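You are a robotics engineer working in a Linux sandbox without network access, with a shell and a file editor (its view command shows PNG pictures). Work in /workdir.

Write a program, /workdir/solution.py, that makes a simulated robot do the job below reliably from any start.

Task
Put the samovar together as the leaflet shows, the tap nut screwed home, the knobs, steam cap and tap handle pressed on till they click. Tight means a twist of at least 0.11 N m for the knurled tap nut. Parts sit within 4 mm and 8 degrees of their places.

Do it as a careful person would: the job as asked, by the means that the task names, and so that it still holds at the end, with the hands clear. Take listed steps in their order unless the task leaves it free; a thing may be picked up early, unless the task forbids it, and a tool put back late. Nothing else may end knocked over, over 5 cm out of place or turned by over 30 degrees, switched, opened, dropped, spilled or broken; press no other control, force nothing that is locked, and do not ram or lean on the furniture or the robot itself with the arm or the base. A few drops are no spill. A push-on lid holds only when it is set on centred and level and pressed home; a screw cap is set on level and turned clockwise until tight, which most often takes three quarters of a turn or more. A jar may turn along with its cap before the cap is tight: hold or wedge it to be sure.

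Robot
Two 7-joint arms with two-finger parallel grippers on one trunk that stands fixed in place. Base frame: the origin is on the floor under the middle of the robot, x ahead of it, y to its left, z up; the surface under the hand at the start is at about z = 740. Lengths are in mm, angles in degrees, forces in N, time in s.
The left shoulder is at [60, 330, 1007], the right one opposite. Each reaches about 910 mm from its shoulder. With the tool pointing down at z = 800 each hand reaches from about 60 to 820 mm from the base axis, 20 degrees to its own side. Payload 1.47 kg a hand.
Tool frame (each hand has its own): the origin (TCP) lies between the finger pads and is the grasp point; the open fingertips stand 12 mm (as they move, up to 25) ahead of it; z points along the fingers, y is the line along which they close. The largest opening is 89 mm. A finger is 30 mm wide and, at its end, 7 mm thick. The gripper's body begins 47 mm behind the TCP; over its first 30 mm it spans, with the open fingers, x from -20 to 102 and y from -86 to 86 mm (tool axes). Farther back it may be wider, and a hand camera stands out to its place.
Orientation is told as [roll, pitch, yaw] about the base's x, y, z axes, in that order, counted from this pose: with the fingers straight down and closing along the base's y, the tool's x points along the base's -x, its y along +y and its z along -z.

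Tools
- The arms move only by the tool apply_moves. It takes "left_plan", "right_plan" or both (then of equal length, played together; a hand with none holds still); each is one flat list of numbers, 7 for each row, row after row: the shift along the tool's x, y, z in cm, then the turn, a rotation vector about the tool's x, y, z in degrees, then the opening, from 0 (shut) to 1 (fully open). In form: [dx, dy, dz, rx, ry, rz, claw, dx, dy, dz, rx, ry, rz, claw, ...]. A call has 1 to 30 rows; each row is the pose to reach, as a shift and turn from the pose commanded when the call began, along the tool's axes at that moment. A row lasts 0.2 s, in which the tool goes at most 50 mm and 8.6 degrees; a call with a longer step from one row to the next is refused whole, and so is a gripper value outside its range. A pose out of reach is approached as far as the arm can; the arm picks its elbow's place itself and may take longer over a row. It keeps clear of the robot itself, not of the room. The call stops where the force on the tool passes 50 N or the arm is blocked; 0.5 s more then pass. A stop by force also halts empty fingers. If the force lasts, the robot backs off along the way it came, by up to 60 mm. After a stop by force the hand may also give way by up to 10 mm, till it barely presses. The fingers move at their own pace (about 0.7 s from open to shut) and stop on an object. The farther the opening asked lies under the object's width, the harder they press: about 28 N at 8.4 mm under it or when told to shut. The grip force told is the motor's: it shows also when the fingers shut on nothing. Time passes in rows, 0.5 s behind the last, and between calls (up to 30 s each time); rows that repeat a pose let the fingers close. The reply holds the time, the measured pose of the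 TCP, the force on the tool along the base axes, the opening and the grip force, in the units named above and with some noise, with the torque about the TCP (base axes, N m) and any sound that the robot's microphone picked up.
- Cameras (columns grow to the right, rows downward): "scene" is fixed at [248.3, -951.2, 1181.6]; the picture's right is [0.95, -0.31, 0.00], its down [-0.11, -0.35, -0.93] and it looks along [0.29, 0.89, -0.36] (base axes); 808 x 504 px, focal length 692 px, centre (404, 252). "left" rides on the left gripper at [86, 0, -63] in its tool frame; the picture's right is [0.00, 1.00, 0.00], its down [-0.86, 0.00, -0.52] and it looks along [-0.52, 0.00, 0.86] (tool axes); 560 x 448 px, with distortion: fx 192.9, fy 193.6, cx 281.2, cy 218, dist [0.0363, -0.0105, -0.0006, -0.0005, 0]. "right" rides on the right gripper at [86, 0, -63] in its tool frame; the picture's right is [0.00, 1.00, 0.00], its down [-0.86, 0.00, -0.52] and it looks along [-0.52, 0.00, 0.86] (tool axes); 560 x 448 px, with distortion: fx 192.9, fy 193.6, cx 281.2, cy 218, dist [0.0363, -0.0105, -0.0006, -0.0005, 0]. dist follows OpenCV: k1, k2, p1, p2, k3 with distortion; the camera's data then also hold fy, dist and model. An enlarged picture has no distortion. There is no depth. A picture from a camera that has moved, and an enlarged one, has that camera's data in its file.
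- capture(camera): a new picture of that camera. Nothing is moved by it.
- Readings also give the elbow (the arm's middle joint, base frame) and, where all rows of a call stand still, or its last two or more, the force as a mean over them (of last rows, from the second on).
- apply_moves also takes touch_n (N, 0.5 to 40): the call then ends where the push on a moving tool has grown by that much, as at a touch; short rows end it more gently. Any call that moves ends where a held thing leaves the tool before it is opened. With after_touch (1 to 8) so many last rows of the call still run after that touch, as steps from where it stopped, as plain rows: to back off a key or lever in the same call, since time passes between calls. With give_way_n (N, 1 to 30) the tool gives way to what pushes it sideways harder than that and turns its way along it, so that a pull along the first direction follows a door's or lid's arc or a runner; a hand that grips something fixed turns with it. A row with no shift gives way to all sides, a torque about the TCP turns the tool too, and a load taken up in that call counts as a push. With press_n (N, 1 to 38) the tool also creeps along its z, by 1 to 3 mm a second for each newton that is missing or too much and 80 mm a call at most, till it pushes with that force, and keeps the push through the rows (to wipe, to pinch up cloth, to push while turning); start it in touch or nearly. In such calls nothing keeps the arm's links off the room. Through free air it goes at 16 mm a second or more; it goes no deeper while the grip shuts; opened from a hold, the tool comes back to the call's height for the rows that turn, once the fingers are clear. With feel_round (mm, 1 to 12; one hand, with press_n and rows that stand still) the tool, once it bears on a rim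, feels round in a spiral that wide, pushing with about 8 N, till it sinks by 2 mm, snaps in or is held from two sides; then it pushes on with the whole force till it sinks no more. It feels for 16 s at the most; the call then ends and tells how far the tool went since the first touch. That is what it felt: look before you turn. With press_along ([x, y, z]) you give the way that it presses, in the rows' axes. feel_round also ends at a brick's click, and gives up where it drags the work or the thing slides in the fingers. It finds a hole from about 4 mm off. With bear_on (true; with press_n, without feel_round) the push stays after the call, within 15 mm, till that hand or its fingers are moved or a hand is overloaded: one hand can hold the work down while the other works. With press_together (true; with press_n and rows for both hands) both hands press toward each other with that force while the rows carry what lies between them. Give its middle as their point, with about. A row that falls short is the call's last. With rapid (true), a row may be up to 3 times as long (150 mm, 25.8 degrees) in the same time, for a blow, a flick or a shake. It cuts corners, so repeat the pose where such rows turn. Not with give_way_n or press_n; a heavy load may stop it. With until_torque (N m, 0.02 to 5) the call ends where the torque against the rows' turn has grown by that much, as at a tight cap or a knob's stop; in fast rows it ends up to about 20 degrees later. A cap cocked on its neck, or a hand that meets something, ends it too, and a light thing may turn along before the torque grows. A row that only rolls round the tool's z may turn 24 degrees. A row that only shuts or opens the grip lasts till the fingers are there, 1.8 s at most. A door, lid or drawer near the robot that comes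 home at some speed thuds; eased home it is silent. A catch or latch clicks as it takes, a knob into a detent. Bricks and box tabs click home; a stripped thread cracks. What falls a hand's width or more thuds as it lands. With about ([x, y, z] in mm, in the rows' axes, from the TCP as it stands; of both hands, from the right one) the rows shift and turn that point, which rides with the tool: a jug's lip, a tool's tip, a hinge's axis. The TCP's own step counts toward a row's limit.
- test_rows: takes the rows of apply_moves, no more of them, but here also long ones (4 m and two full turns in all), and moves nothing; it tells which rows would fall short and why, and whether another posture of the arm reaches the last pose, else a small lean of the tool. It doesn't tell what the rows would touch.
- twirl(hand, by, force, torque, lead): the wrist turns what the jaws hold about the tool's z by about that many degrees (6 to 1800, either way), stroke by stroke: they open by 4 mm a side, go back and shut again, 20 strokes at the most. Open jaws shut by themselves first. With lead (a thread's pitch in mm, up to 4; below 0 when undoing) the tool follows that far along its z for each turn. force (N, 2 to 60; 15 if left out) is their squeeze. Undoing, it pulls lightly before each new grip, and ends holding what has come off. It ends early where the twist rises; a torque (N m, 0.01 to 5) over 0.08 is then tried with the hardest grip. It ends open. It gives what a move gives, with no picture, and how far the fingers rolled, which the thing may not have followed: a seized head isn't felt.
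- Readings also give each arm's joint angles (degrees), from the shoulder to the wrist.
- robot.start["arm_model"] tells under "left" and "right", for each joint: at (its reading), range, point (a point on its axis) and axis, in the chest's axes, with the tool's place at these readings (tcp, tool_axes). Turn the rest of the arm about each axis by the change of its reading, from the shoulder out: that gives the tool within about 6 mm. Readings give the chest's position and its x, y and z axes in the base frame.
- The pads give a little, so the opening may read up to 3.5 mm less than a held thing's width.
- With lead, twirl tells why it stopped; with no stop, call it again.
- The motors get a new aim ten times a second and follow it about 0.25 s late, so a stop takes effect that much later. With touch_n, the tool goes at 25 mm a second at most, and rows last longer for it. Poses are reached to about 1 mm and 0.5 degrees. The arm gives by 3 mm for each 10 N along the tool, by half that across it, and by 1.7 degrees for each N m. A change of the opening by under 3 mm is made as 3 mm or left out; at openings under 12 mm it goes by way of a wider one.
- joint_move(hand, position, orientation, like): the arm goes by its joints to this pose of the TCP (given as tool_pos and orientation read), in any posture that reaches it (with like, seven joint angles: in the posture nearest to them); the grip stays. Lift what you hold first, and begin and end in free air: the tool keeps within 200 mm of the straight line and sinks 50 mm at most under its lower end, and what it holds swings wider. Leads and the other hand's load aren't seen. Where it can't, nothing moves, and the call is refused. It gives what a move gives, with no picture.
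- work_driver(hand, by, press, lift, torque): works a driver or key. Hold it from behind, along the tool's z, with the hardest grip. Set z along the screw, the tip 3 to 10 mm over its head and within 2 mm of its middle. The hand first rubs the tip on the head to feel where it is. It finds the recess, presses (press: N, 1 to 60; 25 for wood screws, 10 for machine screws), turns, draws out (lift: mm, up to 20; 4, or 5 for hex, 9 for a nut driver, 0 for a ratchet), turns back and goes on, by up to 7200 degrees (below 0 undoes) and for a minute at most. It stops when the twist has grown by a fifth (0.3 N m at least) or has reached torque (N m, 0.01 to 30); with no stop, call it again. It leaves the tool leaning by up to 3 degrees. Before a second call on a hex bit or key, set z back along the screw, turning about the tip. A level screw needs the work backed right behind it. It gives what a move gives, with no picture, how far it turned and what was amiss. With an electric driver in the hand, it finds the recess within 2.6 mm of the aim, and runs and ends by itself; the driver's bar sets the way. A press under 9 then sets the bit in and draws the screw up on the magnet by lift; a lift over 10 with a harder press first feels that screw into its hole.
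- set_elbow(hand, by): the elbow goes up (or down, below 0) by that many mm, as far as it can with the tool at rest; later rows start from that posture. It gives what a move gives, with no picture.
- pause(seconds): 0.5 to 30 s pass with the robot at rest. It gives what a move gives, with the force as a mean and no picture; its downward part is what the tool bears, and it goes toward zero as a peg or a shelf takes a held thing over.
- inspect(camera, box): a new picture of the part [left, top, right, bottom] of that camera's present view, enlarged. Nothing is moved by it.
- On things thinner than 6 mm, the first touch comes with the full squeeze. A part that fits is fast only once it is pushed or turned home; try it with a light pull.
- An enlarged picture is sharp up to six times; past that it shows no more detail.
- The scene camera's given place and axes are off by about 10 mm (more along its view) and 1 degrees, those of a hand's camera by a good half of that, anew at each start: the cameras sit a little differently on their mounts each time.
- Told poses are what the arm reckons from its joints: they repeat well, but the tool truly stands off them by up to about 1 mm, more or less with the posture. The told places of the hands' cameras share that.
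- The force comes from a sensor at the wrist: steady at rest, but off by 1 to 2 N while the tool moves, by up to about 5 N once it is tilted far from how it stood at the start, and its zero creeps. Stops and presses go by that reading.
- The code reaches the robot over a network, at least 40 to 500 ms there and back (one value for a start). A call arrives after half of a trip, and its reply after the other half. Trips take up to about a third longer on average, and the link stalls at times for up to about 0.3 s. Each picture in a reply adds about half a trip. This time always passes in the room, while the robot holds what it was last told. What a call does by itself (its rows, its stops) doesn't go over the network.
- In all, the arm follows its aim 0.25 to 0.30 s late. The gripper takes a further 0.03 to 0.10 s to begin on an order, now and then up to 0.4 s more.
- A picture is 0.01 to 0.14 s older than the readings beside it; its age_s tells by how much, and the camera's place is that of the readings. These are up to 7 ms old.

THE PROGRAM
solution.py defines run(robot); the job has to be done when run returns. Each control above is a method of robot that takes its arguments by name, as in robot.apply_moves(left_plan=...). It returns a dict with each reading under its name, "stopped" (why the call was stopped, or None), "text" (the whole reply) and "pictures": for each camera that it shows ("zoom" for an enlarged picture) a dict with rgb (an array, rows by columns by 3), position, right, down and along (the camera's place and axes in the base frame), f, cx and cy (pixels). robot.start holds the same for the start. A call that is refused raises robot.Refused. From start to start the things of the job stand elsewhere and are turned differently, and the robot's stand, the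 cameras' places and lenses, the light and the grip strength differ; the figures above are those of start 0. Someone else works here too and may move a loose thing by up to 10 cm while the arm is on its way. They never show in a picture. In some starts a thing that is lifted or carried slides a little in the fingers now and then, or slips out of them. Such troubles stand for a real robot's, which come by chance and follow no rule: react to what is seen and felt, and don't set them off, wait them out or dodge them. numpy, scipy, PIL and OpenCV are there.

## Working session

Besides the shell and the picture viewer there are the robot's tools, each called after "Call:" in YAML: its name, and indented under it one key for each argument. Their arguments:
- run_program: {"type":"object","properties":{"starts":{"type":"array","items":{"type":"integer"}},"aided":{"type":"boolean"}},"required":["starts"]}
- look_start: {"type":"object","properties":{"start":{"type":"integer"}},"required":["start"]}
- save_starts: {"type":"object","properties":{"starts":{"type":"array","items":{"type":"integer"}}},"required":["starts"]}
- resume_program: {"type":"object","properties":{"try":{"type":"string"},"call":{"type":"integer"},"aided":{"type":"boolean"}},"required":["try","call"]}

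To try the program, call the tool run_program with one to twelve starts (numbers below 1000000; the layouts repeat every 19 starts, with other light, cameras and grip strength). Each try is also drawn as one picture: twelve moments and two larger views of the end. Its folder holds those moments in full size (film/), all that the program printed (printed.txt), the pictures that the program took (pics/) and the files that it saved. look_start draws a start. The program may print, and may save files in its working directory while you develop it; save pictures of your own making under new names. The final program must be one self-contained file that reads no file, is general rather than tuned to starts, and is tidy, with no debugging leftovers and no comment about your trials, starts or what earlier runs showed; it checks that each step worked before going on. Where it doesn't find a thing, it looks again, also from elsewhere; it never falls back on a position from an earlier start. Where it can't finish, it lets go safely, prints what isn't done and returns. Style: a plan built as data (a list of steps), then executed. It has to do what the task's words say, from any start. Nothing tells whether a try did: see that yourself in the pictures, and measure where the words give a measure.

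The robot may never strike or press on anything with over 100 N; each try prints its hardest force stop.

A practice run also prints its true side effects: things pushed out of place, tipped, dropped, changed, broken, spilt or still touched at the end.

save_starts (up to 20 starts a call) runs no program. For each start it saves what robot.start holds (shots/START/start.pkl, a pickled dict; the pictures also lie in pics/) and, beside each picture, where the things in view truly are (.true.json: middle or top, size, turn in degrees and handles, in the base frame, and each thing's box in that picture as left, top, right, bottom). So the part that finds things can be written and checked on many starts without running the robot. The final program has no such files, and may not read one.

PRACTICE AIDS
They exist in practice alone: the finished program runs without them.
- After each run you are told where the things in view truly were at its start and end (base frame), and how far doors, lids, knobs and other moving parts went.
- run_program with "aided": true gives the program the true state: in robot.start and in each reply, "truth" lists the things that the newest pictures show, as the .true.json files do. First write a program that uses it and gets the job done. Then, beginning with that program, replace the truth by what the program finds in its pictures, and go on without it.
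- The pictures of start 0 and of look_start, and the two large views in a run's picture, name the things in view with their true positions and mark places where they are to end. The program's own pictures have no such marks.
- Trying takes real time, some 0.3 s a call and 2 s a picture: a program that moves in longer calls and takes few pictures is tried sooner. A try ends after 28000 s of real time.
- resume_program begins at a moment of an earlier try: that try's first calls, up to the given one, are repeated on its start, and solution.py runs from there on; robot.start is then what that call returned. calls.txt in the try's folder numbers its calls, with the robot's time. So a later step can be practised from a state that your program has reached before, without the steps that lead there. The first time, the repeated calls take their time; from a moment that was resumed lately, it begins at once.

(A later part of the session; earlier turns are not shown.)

```bash
cd /workdir && for r in 009 010; do echo "== $r"; cut -c1-210 runs/${r}_start18/log.txt | sed 's/array//; s/stopped in row.*/STOP/' | grep -v " see \| plan " | head -60; done
```

```text
== 009
[93 196s r237]     r 15  [367.1, -354.7, 792.4] [0.0, -0.2, 162.4] F [-0.1, 0.5, -0.6] Tz 0.0 w 48.7 0.0 j7 13.5 
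[95 198s r239]     r 2  [366.6, -353.3, 784.8] [0.0, 0.4, 162.9] F [0.0, 0.3, -0.3] Tz 0.0 w 48.7 0.0 j7 13.4 
[96 199s r241]     r 2 {'touch_n': 8.0} [367.1, -354.3, 771.7] [0.0, -0.2, 162.4] F [-0.1, 0.2, -0.5] Tz 0.0 w 48.7 0.0 j7 13.3 
[97 200s r243]     r 1  [367.0, -354.3, 771.7] [0.0, -0.2, 162.4] F [-0.1, 0.5, -0.5] Tz 0.01 w 27.2 27.5 j7 13.3 
[98 202s r246]     r 2  [367.2, -354.4, 786.6] [0.0, -0.2, 162.4] F [0.0, 0.4, -0.9] Tz 0.0 w 27.2 27.8 j7 13.4 
[99 205s r255]     r 15  [351.0, -30.2, 889.1] [0.1, -0.3, -148.8] F [0.0, 0.3, -0.8] Tz 0.0 w 27.2 27.7 j7 13.3 
[101 207s r260]     r 3  [351.6, -32.0, 891.6] [-0.2, 0.1, -148.8] F [0.0, 0.4, -0.9] Tz 0.01 w 27.2 27.9 j7 12.5 
[103 209s r264]     r 3  [350.4, -32.4, 890.4] [-0.2, 0.1, -148.8] F [0.0, 0.4, -1.0] Tz 0.01 w 27.2 28.3 j7 12.5 
[105 210s r268]     r 3  [351.4, -31.6, 891.3] [0.2, 0.4, -148.8] F [0.0, 0.5, -1.0] Tz 0.0 w 27.2 28.6 j7 13.0 
[105 210s r268]   proud 45.21
[106 213s r277]     r 12 {'touch_n': 3.0} [351.5, -31.9, 853.6] [0.2, 0.3, -148.8] F [0.2, 0.2, 0.2] Tz 0.0 w 27.2 27.6 j7 14.7 STOP
[106 213s r277]   proud 7.51
[106 213s r277]   proud 7.51
[107 213s r278] truth [([351.0, -32.0, 832.0], 0, -63.0)] [([416.0, -30.0, 815.0], 0, -88.0)] [([351.0, -32.0, 829.0], 0, -67.0)]
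[107 213s r278] [{'name': 'knurled tap nut', 'centre': [351.0, -32.0, 832.0], 'size': [27.0, 27.0, 12.0], 'yaw': -63.0, 'tilt': 0, 'foot_top_z': [826.0, 838.0]}]
[107 213s r278] rel 29.73738394100016
[108 214s r280]     r 1  [351.4, -32.0, 853.5] [0.2, 0.2, -148.8] F [-0.3, 0.5, -0.6] Tz 0.0 w 37.5 0.0 j7 14.7 
[109 216s r282]     r 5  [351.4, -31.9, 853.5] [0.2, 0.2, -128.5] F [0.1, 0.6, -0.6] Tz -0.01 w 37.5 0.0 j7 -5.7 
[110 217s r284]     r 1  [351.5, -32.0, 853.5] [0.3, 0.2, -128.5] F [0.2, 0.0, -0.2] Tz 0.02 w 27.2 27.7 j7 -5.6 
[111 219s r290]     r 6 {'press_n': 3.0, 'until_torque': 0.15} [351.5, -31.8, 853.4] [0.3, 0.2, -152.5] F [-0.7, -0.8, 2.2] Tz 0.02 w 27.2 28.2 j7 18.6 
[112 221s r297]     r 6 {'press_n': 3.0, 'until_torque': 0.15} [351.5, -31.7, 853.2] [0.3, 0.3, -176.7] F [-1.0, -0.6, 2.4] Tz 0.02 w 27.2 28.2 j7 42.9 
[113 223s r303]     r 6 {'press_n': 3.0, 'until_torque': 0.15} [351.2, -31.7, 853.0] [0.1, 0.3, 159.6] F [-0.8, -0.4, 2.7] Tz 0.02 w 27.2 28.0 j7 66.6 
[114 225s r309]     r 6 {'press_n': 3.0, 'until_torque': 0.15} [351.3, -31.6, 852.9] [0.1, 0.4, 135.6] F [-0.9, -0.6, 2.4] Tz 0.03 w 27.2 28.0 j7 90.6 
[115 225s r310] truth [([351.0, -32.0, 831.0], 0, -159.0)] [([416.0, -30.0, 815.0], 0, -88.0)] [([351.0, -32.0, 829.0], 0, -67.0)]
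[115 225s r310] rel -45.86226698871906
[116 226s r312]     r 1  [351.1, -31.8, 851.1] [-0.1, 0.3, 135.5] F [-0.2, 0.5, -0.4] Tz 0.01 w 37.5 0.1 j7 90.6 
[117 230s r316]     r 14  [351.0, -31.7, 850.8] [0.1, 0.3, -128.4] F [-0.1, 0.6, -0.8] Tz 0.0 w 37.5 0.1 j7 -5.8 
[118 231s r318]     r 1  [351.4, -31.9, 850.9] [0.1, 0.2, -128.4] F [-0.2, 0.2, -0.3] Tz -0.02 w 27.2 28.3 j7 -5.8 
[119 233s r324]     r 6 {'press_n': 3.0, 'until_torque': 0.15} [351.3, -31.8, 850.7] [0.1, 0.3, -152.4] F [-1.8, -1.1, 4.4] Tz 0.02 w 27.2 27.9 j7 18.3 
[120 234s r330]     r 6 {'press_n': 3.0, 'until_torque': 0.15} [351.3, -31.6, 850.6] [-0.1, 0.3, -176.7] F [-0.6, -0.1, 2.4] Tz 0.02 w 27.2 28.4 j7 42.7 
[121 236s r336]     r 6 {'press_n': 3.0, 'until_torque': 0.15} [351.3, -31.6, 850.6] [-0.2, 0.4, 159.2] F [-0.5, -0.3, 2.6] Tz 0.01 w 27.2 27.7 j7 67.0 
[122 238s r341]     r 6 {'press_n': 3.0, 'until_torque': 0.15} [351.3, -31.6, 850.4] [-0.4, 0.4, 135.4] F [-0.1, 1.5, 3.9] Tz 0.03 w 27.2 28.1 j7 90.9 
[123 238s r343] truth [([351.0, -32.0, 831.0], 0, 105.0)] [([416.0, -30.0, 815.0], 0, -88.0)] [([351.0, -32.0, 829.0], 0, -67.0)]
[123 238s r343] rel -46.058776312494786
[124 240s r346]     r 1  [351.2, -31.6, 850.3] [-0.3, 0.4, 135.4] F [0.0, 0.4, -0.7] Tz 0.0 w 37.5 0.0 j7 90.9 
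[125 243s r350]     r 14  [351.6, -31.9, 848.3] [0.2, 0.3, -128.4] F [-0.1, 0.5, -0.7] Tz 0.0 w 37.5 0.0 j7 -5.6 
[126 244s r352]     r 1  [351.4, -31.7, 848.3] [0.1, 0.3, -128.4] F [-1.0, 1.3, -0.3] Tz 0.03 w 27.2 27.4 j7 -5.7 
[127 246s r359]     r 6 {'press_n': 3.0, 'until_torque': 0.15} [351.4, -31.5, 848.2] [0.1, 0.0, -152.5] F [-1.8, -0.7, 4.1] Tz 0.02 w 27.2 28.2 j7 18.5 
[128 248s r365]     r 6 {'press_n': 3.0, 'until_torque': 0.15} [351.4, -31.4, 848.0] [0.0, 0.0, -176.6] F [-1.9, -0.8, 4.5] Tz 0.02 w 27.2 28.1 j7 42.6 
[129 250s r371]     r 6 {'press_n': 3.0, 'until_torque': 0.15} [351.5, -31.6, 847.7] [0.0, 0.3, 159.4] F [-1.7, -0.8, 4.9] Tz 0.03 w 27.2 27.8 j7 67.0 
[130 252s r377]     r 6 {'press_n': 3.0, 'until_torque': 0.15} [351.5, -31.5, 847.5] [-0.1, 0.3, 135.6] F [0.6, 3.2, 1.4] Tz 0.02 w 27.2 27.7 j7 90.8 
[131 252s r378] truth [([351.0, -32.0, 830.0], 0, 8.0)] [([416.0, -30.0, 815.0], 0, -88.0)] [([351.0, -32.0, 829.0], 0, -67.0)]
[131 252s r378] rel -45.86104526506563
[132 253s r381]     r 1  [351.1, -32.2, 846.0] [-0.1, 0.3, 135.6] F [-0.1, 0.7, -0.7] Tz 0.01 w 37.2 0.1 j7 90.9 
[133 256s r385]     r 14  [351.3, -31.7, 846.0] [0.3, 0.0, -128.7] F [-0.1, 0.6, -0.7] Tz 0.0 w 37.2 0.0 j7 -4.8 
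[134 258s r387]     r 1  [351.4, -31.8, 846.0] [0.3, 0.0, -128.8] F [0.1, 0.4, -0.5] Tz 0.0 w 27.2 28.0 j7 -4.7 
[135 259s r391]     r 6 {'press_n': 3.0, 'until_torque': 0.15} [351.3, -31.7, 845.9] [0.3, 0.1, -152.6] F [-1.6, -1.4, 4.1] Tz 0.02 w 27.2 28.3 j7 19.1 
[136 261s r396]     r 6 {'press_n': 3.0, 'until_torque': 0.15} [351.3, -31.6, 845.7] [0.2, 0.2, -176.7] F [-0.5, -0.2, 2.0] Tz 0.03 w 27.2 28.0 j7 43.2 
[137 263s r401]     r 6 {'press_n': 3.0, 'until_torque': 0.15} [351.3, -31.6, 845.6] [0.1, 0.2, 159.4] F [-1.7, -1.0, 4.6] Tz 0.03 w 27.2 28.1 j7 67.1 
[138 265s r406]     r 6 {'press_n': 3.0, 'until_torque': 0.15} [351.3, -31.6, 845.4] [0.0, 0.3, 135.6] F [-0.3, 2.1, 3.8] Tz 0.03 w 27.2 27.9 j7 91.0 
[139 265s r407] truth [([351.0, -32.0, 830.0], 0, -87.0)] [([416.0, -30.0, 815.0], 0, -88.0)] [([351.0, -32.0, 829.0], 0, -67.0)]
[139 265s r407] rel -45.86156886198043
[140 267s r410]     r 1  [351.2, -31.6, 845.3] [0.0, 0.3, 135.6] F [-0.1, 0.3, -0.4] Tz 0.0 w 37.2 0.0 j7 91.0 
[141 270s r414]     r 14  [351.1, -31.9, 843.5] [0.1, 0.3, -128.7] F [-0.1, 0.4, -0.6] Tz 0.0 w 37.2 0.0 j7 -5.0 
[142 271s r415]     r 1  [351.3, -32.0, 843.8] [0.1, 0.3, -128.7] F [-0.1, 0.6, -0.6] Tz 0.03 w 27.2 28.0 j7 -5.0 
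[143 273s r421]     r 6 {'press_n': 3.0, 'until_torque': 0.15} [351.1, -31.8, 843.6] [0.1, 0.3, -152.5] F [-1.0, -0.1, 2.1] Tz -0.01 w 27.2 28.0 j7 18.9 
[144 275s r426]     r 6 {'press_n': 3.0, 'until_torque': 0.15} [351.1, -31.6, 843.5] [0.0, 0.3, -176.9] F [-1.8, -1.1, 4.6] Tz 0.02 w 27.2 27.9 j7 43.4 
[145 277s r431]     r 6 {'press_n': 3.0, 'until_torque': 0.15} [351.1, -31.4, 843.3] [0.0, 0.4, 159.2] F [-1.0, 0.0, 2.7] Tz 0.02 w 27.2 27.4 j7 67.6 
[146 278s r435]     r 6 {'press_n': 3.0, 'until_torque': 0.15} [350.7, -31.1, 843.5] [-0.5, 0.5, 151.5] F [-0.3, 1.3, 0.3] Tz -0.02 w 27.2 27.7 j7 75.2 STOP
[147 278s r435] truth [([351.0, -32.0, 829.0], 0, -167.0)] [([416.0, -30.0, 815.0], 0, -88.0)] [([351.0, -32.0, 829.0], 0, -67.0)]
== 010
[93 196s r6]     r 15  [366.8, -354.2, 791.7] [0.0, 0.1, 162.6] F [-0.1, 0.4, -0.7] Tz 0.0 w 48.7 0.0 j7 13.4 
[95 198s r9]     r 2  [367.3, -354.2, 785.1] [0.0, 0.1, 162.6] F [-0.1, 0.3, -0.4] Tz 0.01 w 48.7 0.1 j7 13.3 
[96 199s r10]     r 2 {'touch_n': 8.0} [367.4, -354.2, 771.6] [0.0, 0.1, 162.6] F [-0.2, 0.5, -0.4] Tz 0.01 w 48.7 0.1 j7 13.2 
[97 200s r13]     r 1  [367.3, -354.2, 771.7] [0.0, 0.1, 162.6] F [-0.2, 0.7, -0.3] Tz 0.0 w 27.2 27.9 j7 13.2 
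[98 202s r16]     r 2  [366.8, -354.3, 787.0] [0.0, 0.1, 162.6] F [0.0, 0.6, -0.9] Tz 0.0 w 27.2 28.1 j7 13.3 
[99 205s r25]     r 15  [352.4, -30.3, 891.1] [-0.4, -0.1, -148.6] F [0.0, 0.3, -0.8] Tz 0.0 w 27.2 27.7 j7 12.1 
[101 207s r30]     r 3  [351.5, -31.2, 891.0] [0.1, 0.4, -148.6] F [0.0, 0.4, -0.8] Tz 0.01 w 27.2 28.7 j7 12.9 
[103 209s r34]     r 3  [351.1, -32.2, 891.8] [0.1, 0.4, -148.7] F [-0.1, 0.4, -1.0] Tz 0.01 w 27.2 28.1 j7 12.7 
[105 210s r37]     r 3  [351.3, -31.8, 891.4] [-0.2, 0.8, -148.6] F [-0.1, 0.5, -0.9] Tz 0.0 w 27.2 27.7 j7 12.4 
[105 210s r37]   proud 45.12
[106 213s r44]     r 12 {'touch_n': 3.0} [351.4, -32.2, 853.8] [-0.2, 0.8, -148.6] F [-0.2, 0.5, 0.2] Tz 0.02 w 27.2 27.4 j7 14.0 STOP
[106 213s r44]   proud 7.52
[107 214s r47]     r 1  [351.4, -32.2, 853.7] [-0.2, 0.8, -148.6] F [-0.1, 0.5, -0.5] Tz 0.01 w 36.4 0.1 j7 14.0 
[108 216s r49]     r 5  [351.7, -32.3, 853.8] [0.3, 0.8, -128.7] F [-0.3, 0.5, -0.7] Tz 0.0 w 36.4 0.1 j7 -5.7 
[109 217s r51]     r 1  [351.4, -32.1, 853.8] [0.2, 0.8, -128.7] F [-0.9, 1.0, -0.6] Tz 0.01 w 27.2 28.1 j7 -5.7 
[110 225s r75]     r 22 {'until_torque': 0.05} [351.2, -32.1, 853.0] [-0.8, 0.4, 131.3] F [-0.6, 0.0, 2.7] Tz 0.02 w 27.2 27.2 j7 94.8 
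[111 225s r76] truth [([351.0, -32.0, 831.0], 0, -163.0)] [([416.0, -30.0, 815.0], 0, -88.0)] [([351.0, -32.0, 829.0], 0, -67.0)]
[112 226s r78]     r 1  [351.0, -32.1, 851.8] [-0.8, 0.4, 131.3] F [0.0, 0.3, -0.2] Tz 0.0 w 36.4 0.0 j7 94.9 
[113 230s r83]     r 15  [351.9, -32.0, 853.3] [-0.1, 1.0, -128.4] F [-0.1, 0.5, -0.6] Tz 0.01 w 36.4 0.0 j7 -6.6 
[114 231s r85]     r 1  [351.7, -31.8, 853.3] [-0.2, 1.0, -128.4] F [-1.0, 1.0, -0.5] Tz 0.0 w 27.2 27.9 j7 -6.7 
[115 238s r109]     r 22 {'until_torque': 0.05} [351.7, -32.5, 852.6] [-0.7, 0.0, 131.8] F [-1.0, 0.0, 2.5] Tz 0.02 w 27.2 27.8 j7 93.6 
[116 238s r111] truth [([351.0, -32.0, 831.0], 0, 97.0)] [([416.0, -30.0, 815.0], 0, -88.0)] [([351.0, -32.0, 829.0], 0, -67.0)]
[117 239s r113]     r 1  [351.8, -32.0, 851.8] [-1.0, -0.3, 131.7] F [-0.2, 0.5, -0.6] Tz 0.0 w 36.4 0.0 j7 93.4 
[118 242s r118]     r 15  [351.7, -32.4, 851.7] [0.0, 0.7, -128.8] F [-0.2, 0.3, -0.7] Tz 0.0 w 36.4 0.0 j7 -5.9 
[119 244s r120]     r 1  [351.5, -32.2, 851.7] [0.0, 0.7, -128.8] F [-1.0, 1.2, -0.5] Tz -0.02 w 27.2 27.3 j7 -5.9 
[120 253s r147]     r 22 {'until_torque': 0.05} [351.4, -31.9, 850.9] [-0.5, 0.2, 131.5] F [-0.6, 0.3, 2.2] Tz 0.04 w 27.2 28.0 j7 94.5 
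[121 253s r148] truth [([351.0, -32.0, 830.0], 0, -2.0)] [([416.0, -30.0, 815.0], 0, -88.0)] [([351.0, -32.0, 829.0], 0, -67.0)]
[122 254s r151]     r 1  [351.5, -32.1, 850.6] [-0.7, 0.1, 131.5] F [0.0, 0.3, -0.6] Tz 0.01 w 36.4 0.0 j7 94.3 
[123 258s r155]     r 15  [351.7, -31.9, 851.8] [0.1, 1.1, -128.9] F [0.3, 0.4, -0.7] Tz 0.01 w 36.4 0.2 j7 -5.7 
[124 259s r158]     r 1  [351.7, -31.9, 851.7] [0.2, 1.1, -128.9] F [0.1, 0.5, -0.6] Tz -0.01 w 27.2 27.7 j7 -5.6 
[125 267s r184]     r 22 {'until_torque': 0.05} [351.6, -32.4, 850.6] [-0.7, 0.1, 131.3] F [-0.9, 0.0, 2.6] Tz 0.01 w 27.2 28.2 j7 94.4 
[126 267s r185] truth [([351.0, -32.0, 830.0], 0, -101.0)] [([416.0, -30.0, 815.0], 0, -88.0)] [([351.0, -32.0, 829.0], 0, -67.0)]
[127 268s r188]     r 1  [351.2, -32.2, 850.0] [-0.8, 0.0, 131.3] F [-0.4, 0.4, -0.6] Tz 0.0 w 36.4 0.1 j7 94.3 
[128 272s r193]     r 15  [352.0, -32.3, 851.2] [-0.2, 1.0, -128.5] F [0.1, 0.8, -0.5] Tz 0.0 w 36.4 0.0 j7 -6.5 
[129 273s r196]     r 1  [351.8, -32.2, 851.3] [-0.2, 1.0, -128.5] F [-0.6, 1.2, -0.6] Tz 0.0 w 27.2 27.7 j7 -6.5 
[130 281s r220]     r 22 {'until_torque': 0.05} [351.7, -32.5, 850.5] [-0.7, 0.1, 131.5] F [-1.1, 0.3, 2.7] Tz 0.02 w 27.2 28.1 j7 94.1 
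[131 281s r221] truth [([351.0, -32.0, 829.0], 0, 159.0)] [([416.0, -30.0, 815.0], 0, -88.0)] [([351.0, -32.0, 829.0], 0, -67.0)]
[132 282s r223]     r 1  [351.7, -32.3, 849.6] [-0.7, 0.1, 131.5] F [-0.3, 0.7, -0.5] Tz 0.01 w 36.4 0.2 j7 94.2 
[133 286s r228]     r 15  [351.4, -32.1, 851.0] [-0.3, 0.8, -128.6] F [-0.1, 0.5, -0.6] Tz 0.01 w 36.4 0.0 j7 -6.5 
[134 287s r230]     r 1  [351.6, -32.2, 851.1] [-0.3, 0.8, -128.6] F [0.5, -0.1, -0.5] Tz 0.01 w 27.2 28.1 j7 -6.4 
[135 294s r252]     r 22 {'until_torque': 0.05} [351.5, -32.3, 850.3] [-0.8, -0.2, 131.3] F [-0.6, 0.0, 2.6] Tz 0.02 w 27.2 28.7 j7 94.0 
[136 294s r253] truth [([351.0, -32.0, 829.0], 0, 59.0)] [([416.0, -30.0, 815.0], 0, -88.0)] [([351.0, -32.0, 829.0], 0, -67.0)]
[137 295s r255]     r 1  [351.6, -32.3, 849.2] [-0.8, -0.2, 131.3] F [0.1, 0.4, -0.7] Tz -0.01 w 36.4 0.0 j7 94.1 
[138 298s r259]     r 15  [351.3, -31.8, 850.6] [-0.3, 1.0, -128.6] F [-0.2, 0.5, -0.4] Tz 0.01 w 36.4 0.1 j7 -6.5 
[139 299s r261]     r 1  [351.6, -32.0, 850.6] [-0.3, 1.0, -128.6] F [0.8, -0.3, -0.3] Tz 0.02 w 27.2 27.7 j7 -6.5 
[140 306s r285]     r 22 {'until_torque': 0.05} [351.6, -32.0, 850.0] [-0.9, -0.1, 131.5] F [-0.4, 0.1, 2.6] Tz -0.01 w 27.2 28.0 j7 93.8 
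[141 306s r286] truth [([351.0, -32.0, 828.0], 0, -41.0)] [([416.0, -30.0, 815.0], 0, -88.0)] [([351.0, -32.0, 829.0], 0, -67.0)]
[142 308s r289]     r 1  [351.4, -32.3, 848.8] [-0.9, -0.2, 131.5] F [0.1, 0.7, -0.3] Tz 0.0 w 36.4 0.2 j7 93.9 
[143 311s r293]     r 15  [350.9, -31.8, 850.1] [0.0, 1.0, -128.5] F [-0.1, 0.5, -0.7] Tz 0.0 w 36.4 0.2 j7 -6.2 
[144 313s r296]     r 1  [351.2, -31.9, 850.3] [0.0, 1.0, -128.5] F [0.8, -0.1, -0.2] Tz 0.01 w 27.2 28.4 j7 -6.2 
[145 320s r323]     r 22 {'until_torque': 0.05} [351.2, -31.9, 849.4] [-0.8, 0.2, 131.6] F [-0.5, -0.3, 2.8] Tz 0.0 w 27.2 27.9 j7 94.5 
[146 320s r324] truth [([351.0, -32.0, 828.0], 0, -140.0)] [([416.0, -30.0, 815.0], 0, -88.0)] [([351.0, -32.0, 829.0], 0, -67.0)]
[147 321s r327]     r 1  [350.8, -32.4, 848.9] [-1.1, -0.1, 131.5] F [-0.1, 0.5, -0.4] Tz 0.0 w 36.4 0.1 j7 94.1 
[148 325s r332]     r 15  [352.1, -31.6, 848.8] [-0.2, 0.6, -128.5] F [0.2, 0.5, -0.4] Tz 0.0 w 36.4 0.0 j7 -6.1 
[149 326s r334]     r 1  [351.9, -31.5, 848.8] [-0.2, 0.6, -128.5] F [-0.8, 0.9, -0.2] Tz 0.01 w 27.2 27.5 j7 -6.2 
[150 334s r358]     r 22 {'until_torque': 0.05} [351.8, -32.1, 848.0] [-0.3, 0.1, 131.6] F [-0.6, -1.7, 0.7] Tz 0.0 w 27.2 27.9 j7 94.5 
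[151 334s r359] truth [([351.0, -32.0, 827.0], 0, 120.0)] [([416.0, -30.0, 815.0], 0, -88.0)] [([351.0, -32.0, 829.0], 0, -67.0)]
[152 336s r361]     r 1  [351.9, -32.0, 847.5] [-0.4, 0.0, 131.5] F [0.0, 0.4, -0.7] Tz 0.0 w 36.4 0.1 j7 94.4 
[153 339s r366]     r 15  [351.1, -31.7, 849.4] [0.0, 0.9, -128.4] F [0.1, 0.6, -0.3] Tz 0.0 w 36.4 0.1 j7 -6.1 
[154 341s r369]     r 1  [351.3, -31.9, 849.5] [0.0, 0.9, -128.5] F [0.8, 0.3, -0.2] Tz -0.01 w 27.2 27.8 j7 -6.1 
```

```bash
cd /workdir && for r in 012; do echo "== $r"; cut -c1-210 runs/${r}_start18/log.txt | sed 's/array//; s/stopped in row.*/STOP/' | grep -v " see \| plan " | tail -32; done; grep -l snap runs/0*/log.txt
```

```text
== 012
[156 345s r15] truth [([351.0, -32.0, 826.0], 0, 20.0)] [([416.0, -30.0, 815.0], 0, -88.0)]
[157 346s r17]     r 1  [351.2, -31.8, 848.9] [-0.9, 0.0, 131.4] F [-0.1, 0.5, -0.2] Tz 0.0 w 36.4 0.1 j7 94.4 
[158 350s r20]     r 15  [351.5, -31.7, 849.2] [-0.1, 1.0, -128.3] F [0.0, 0.7, -0.5] Tz 0.01 w 36.4 0.1 j7 -6.5 
[159 351s r23]     r 1  [351.5, -31.6, 849.2] [-0.1, 1.0, -128.3] F [-0.1, 0.9, -0.3] Tz -0.01 w 27.2 27.7 j7 -6.4 
[160 354s r30]     r 11 {'until_torque': 0.09} [351.7, -32.0, 848.8] [-0.9, 0.2, 164.5] F [-0.3, 0.7, 0.1] Tz -0.08 w 27.2 27.5 j7 60.7 STOP
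[161 354s r30] truth [([351.0, -32.0, 826.0], 0, -47.0)] [([416.0, -30.0, 815.0], 0, -88.0)]
[162 355s r32]     r 1  [351.7, -32.1, 848.8] [-0.9, 0.1, 164.5] F [-0.2, 0.6, -0.4] Tz 0.0 w 36.4 0.0 j7 60.6 
[163 358s r35]     r 11  [351.3, -31.4, 848.2] [0.2, 1.0, -128.3] F [-0.2, 0.5, -0.6] Tz 0.0 w 36.4 0.2 j7 -5.7 
[164 359s r38]     r 1  [351.5, -31.5, 848.3] [0.2, 1.0, -128.4] F [0.4, 0.1, -0.3] Tz 0.0 w 27.2 27.9 j7 -5.7 
[164 359s r38] == state tight
[165 360s r41]     r 3  [351.6, -31.5, 848.3] [0.2, 1.0, -132.1] F [0.0, 0.4, -0.2] Tz 0.14 w 27.2 27.7 j7 -2.0 
[166 362s r45]     r 3  [351.5, -31.5, 848.3] [0.2, 1.1, -136.0] F [-0.2, 0.4, -0.3] Tz 0.16 w 27.2 27.7 j7 2.1 
[167 363s r48]     r 3  [351.5, -31.5, 848.2] [0.2, 1.1, -139.8] F [-0.1, 0.4, -0.4] Tz 0.17 w 27.2 27.7 j7 6.0 
[168 363s r49] truth [([351.0, -32.0, 826.0], 0, -59.0)] [([416.0, -30.0, 815.0], 0, -89.0)]
[169 364s r52]     r 3  [351.6, -31.5, 848.2] [0.1, 0.9, -144.0] F [-0.2, 0.6, 0.0] Tz 0.19 w 27.2 28.0 j7 10.1 
[170 366s r56]     r 3  [351.7, -31.5, 848.2] [0.1, 0.9, -147.6] F [-0.2, 0.2, -0.3] Tz 0.28 w 27.2 27.7 j7 13.9 
[171 367s r60]     r 3  [351.7, -31.5, 848.2] [0.1, 0.9, -151.8] F [-0.2, 0.4, -0.4] Tz 0.21 w 27.2 27.7 j7 18.2 
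[172 367s r61] truth [([351.0, -32.0, 826.0], 0, -64.0)] [([416.0, -30.0, 815.0], 0, -89.0)]
[173 368s r65]     r 3  [351.8, -31.5, 848.2] [-0.1, 1.1, -155.8] F [-0.1, 0.2, -0.1] Tz 0.2 w 27.2 27.1 j7 22.0 
[174 370s r69]     r 3  [351.8, -31.5, 848.2] [-0.1, 1.1, -159.8] F [0.2, 0.2, -0.2] Tz 0.18 w 27.2 28.0 j7 26.1 
[175 371s r72]     r 3  [351.9, -31.6, 848.3] [-0.3, 0.7, -163.8] F [-0.5, 0.1, -0.4] Tz 0.22 w 27.2 27.7 j7 29.7 
[176 371s r73] truth [([351.0, -32.0, 826.0], 0, -64.0)] [([416.0, -30.0, 815.0], 0, -89.0)]
[177 372s r77]     r 3  [351.9, -31.6, 848.3] [-0.3, 0.7, -167.8] F [-0.1, 0.1, -0.3] Tz 0.25 w 27.2 27.7 j7 33.8 
[178 373s r80]     r 3  [351.9, -31.6, 848.3] [-0.3, 0.8, -172.0] F [-0.3, 0.0, -0.5] Tz 0.18 w 27.2 27.3 j7 38.2 
[179 375s r84]     r 3  [352.0, -31.8, 848.3] [-0.6, 1.0, -175.7] F [0.3, 0.3, 0.0] Tz 0.21 w 27.2 27.8 j7 41.6 
[180 375s r85] truth [([351.0, -32.0, 826.0], 0, -64.0)] [([416.0, -30.0, 815.0], 0, -89.0)]
[181 376s r89]     r 3  [351.1, -31.8, 848.2] [-0.6, 0.7, -179.7] F [-0.2, 0.5, -0.4] Tz 0.24 w 27.2 27.8 j7 45.5 
[182 377s r93]     r 3  [351.0, -31.7, 848.2] [-0.5, 0.7, 176.2] F [-0.1, 0.5, -0.4] Tz 0.2 w 27.2 27.0 j7 49.8 
[183 378s r95]     r 1  [351.0, -31.7, 848.2] [-0.5, 0.7, 175.7] F [-0.2, 0.8, -0.3] Tz 0.0 w 37.5 0.0 j7 50.3 
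[184 380s r96]     r 3  [351.4, -32.1, 888.6] [-0.5, 0.7, 175.7] F [0.1, 0.7, -0.4] Tz 0.01 w 37.5 0.1 j7 48.3 
[185 380s r97] truth [([351.0, -32.0, 826.0], 0, -64.0)] [([416.0, -30.0, 815.0], 0, -89.0)]
[185 380s r97] == state end
runs/008_start18/log.txt
```

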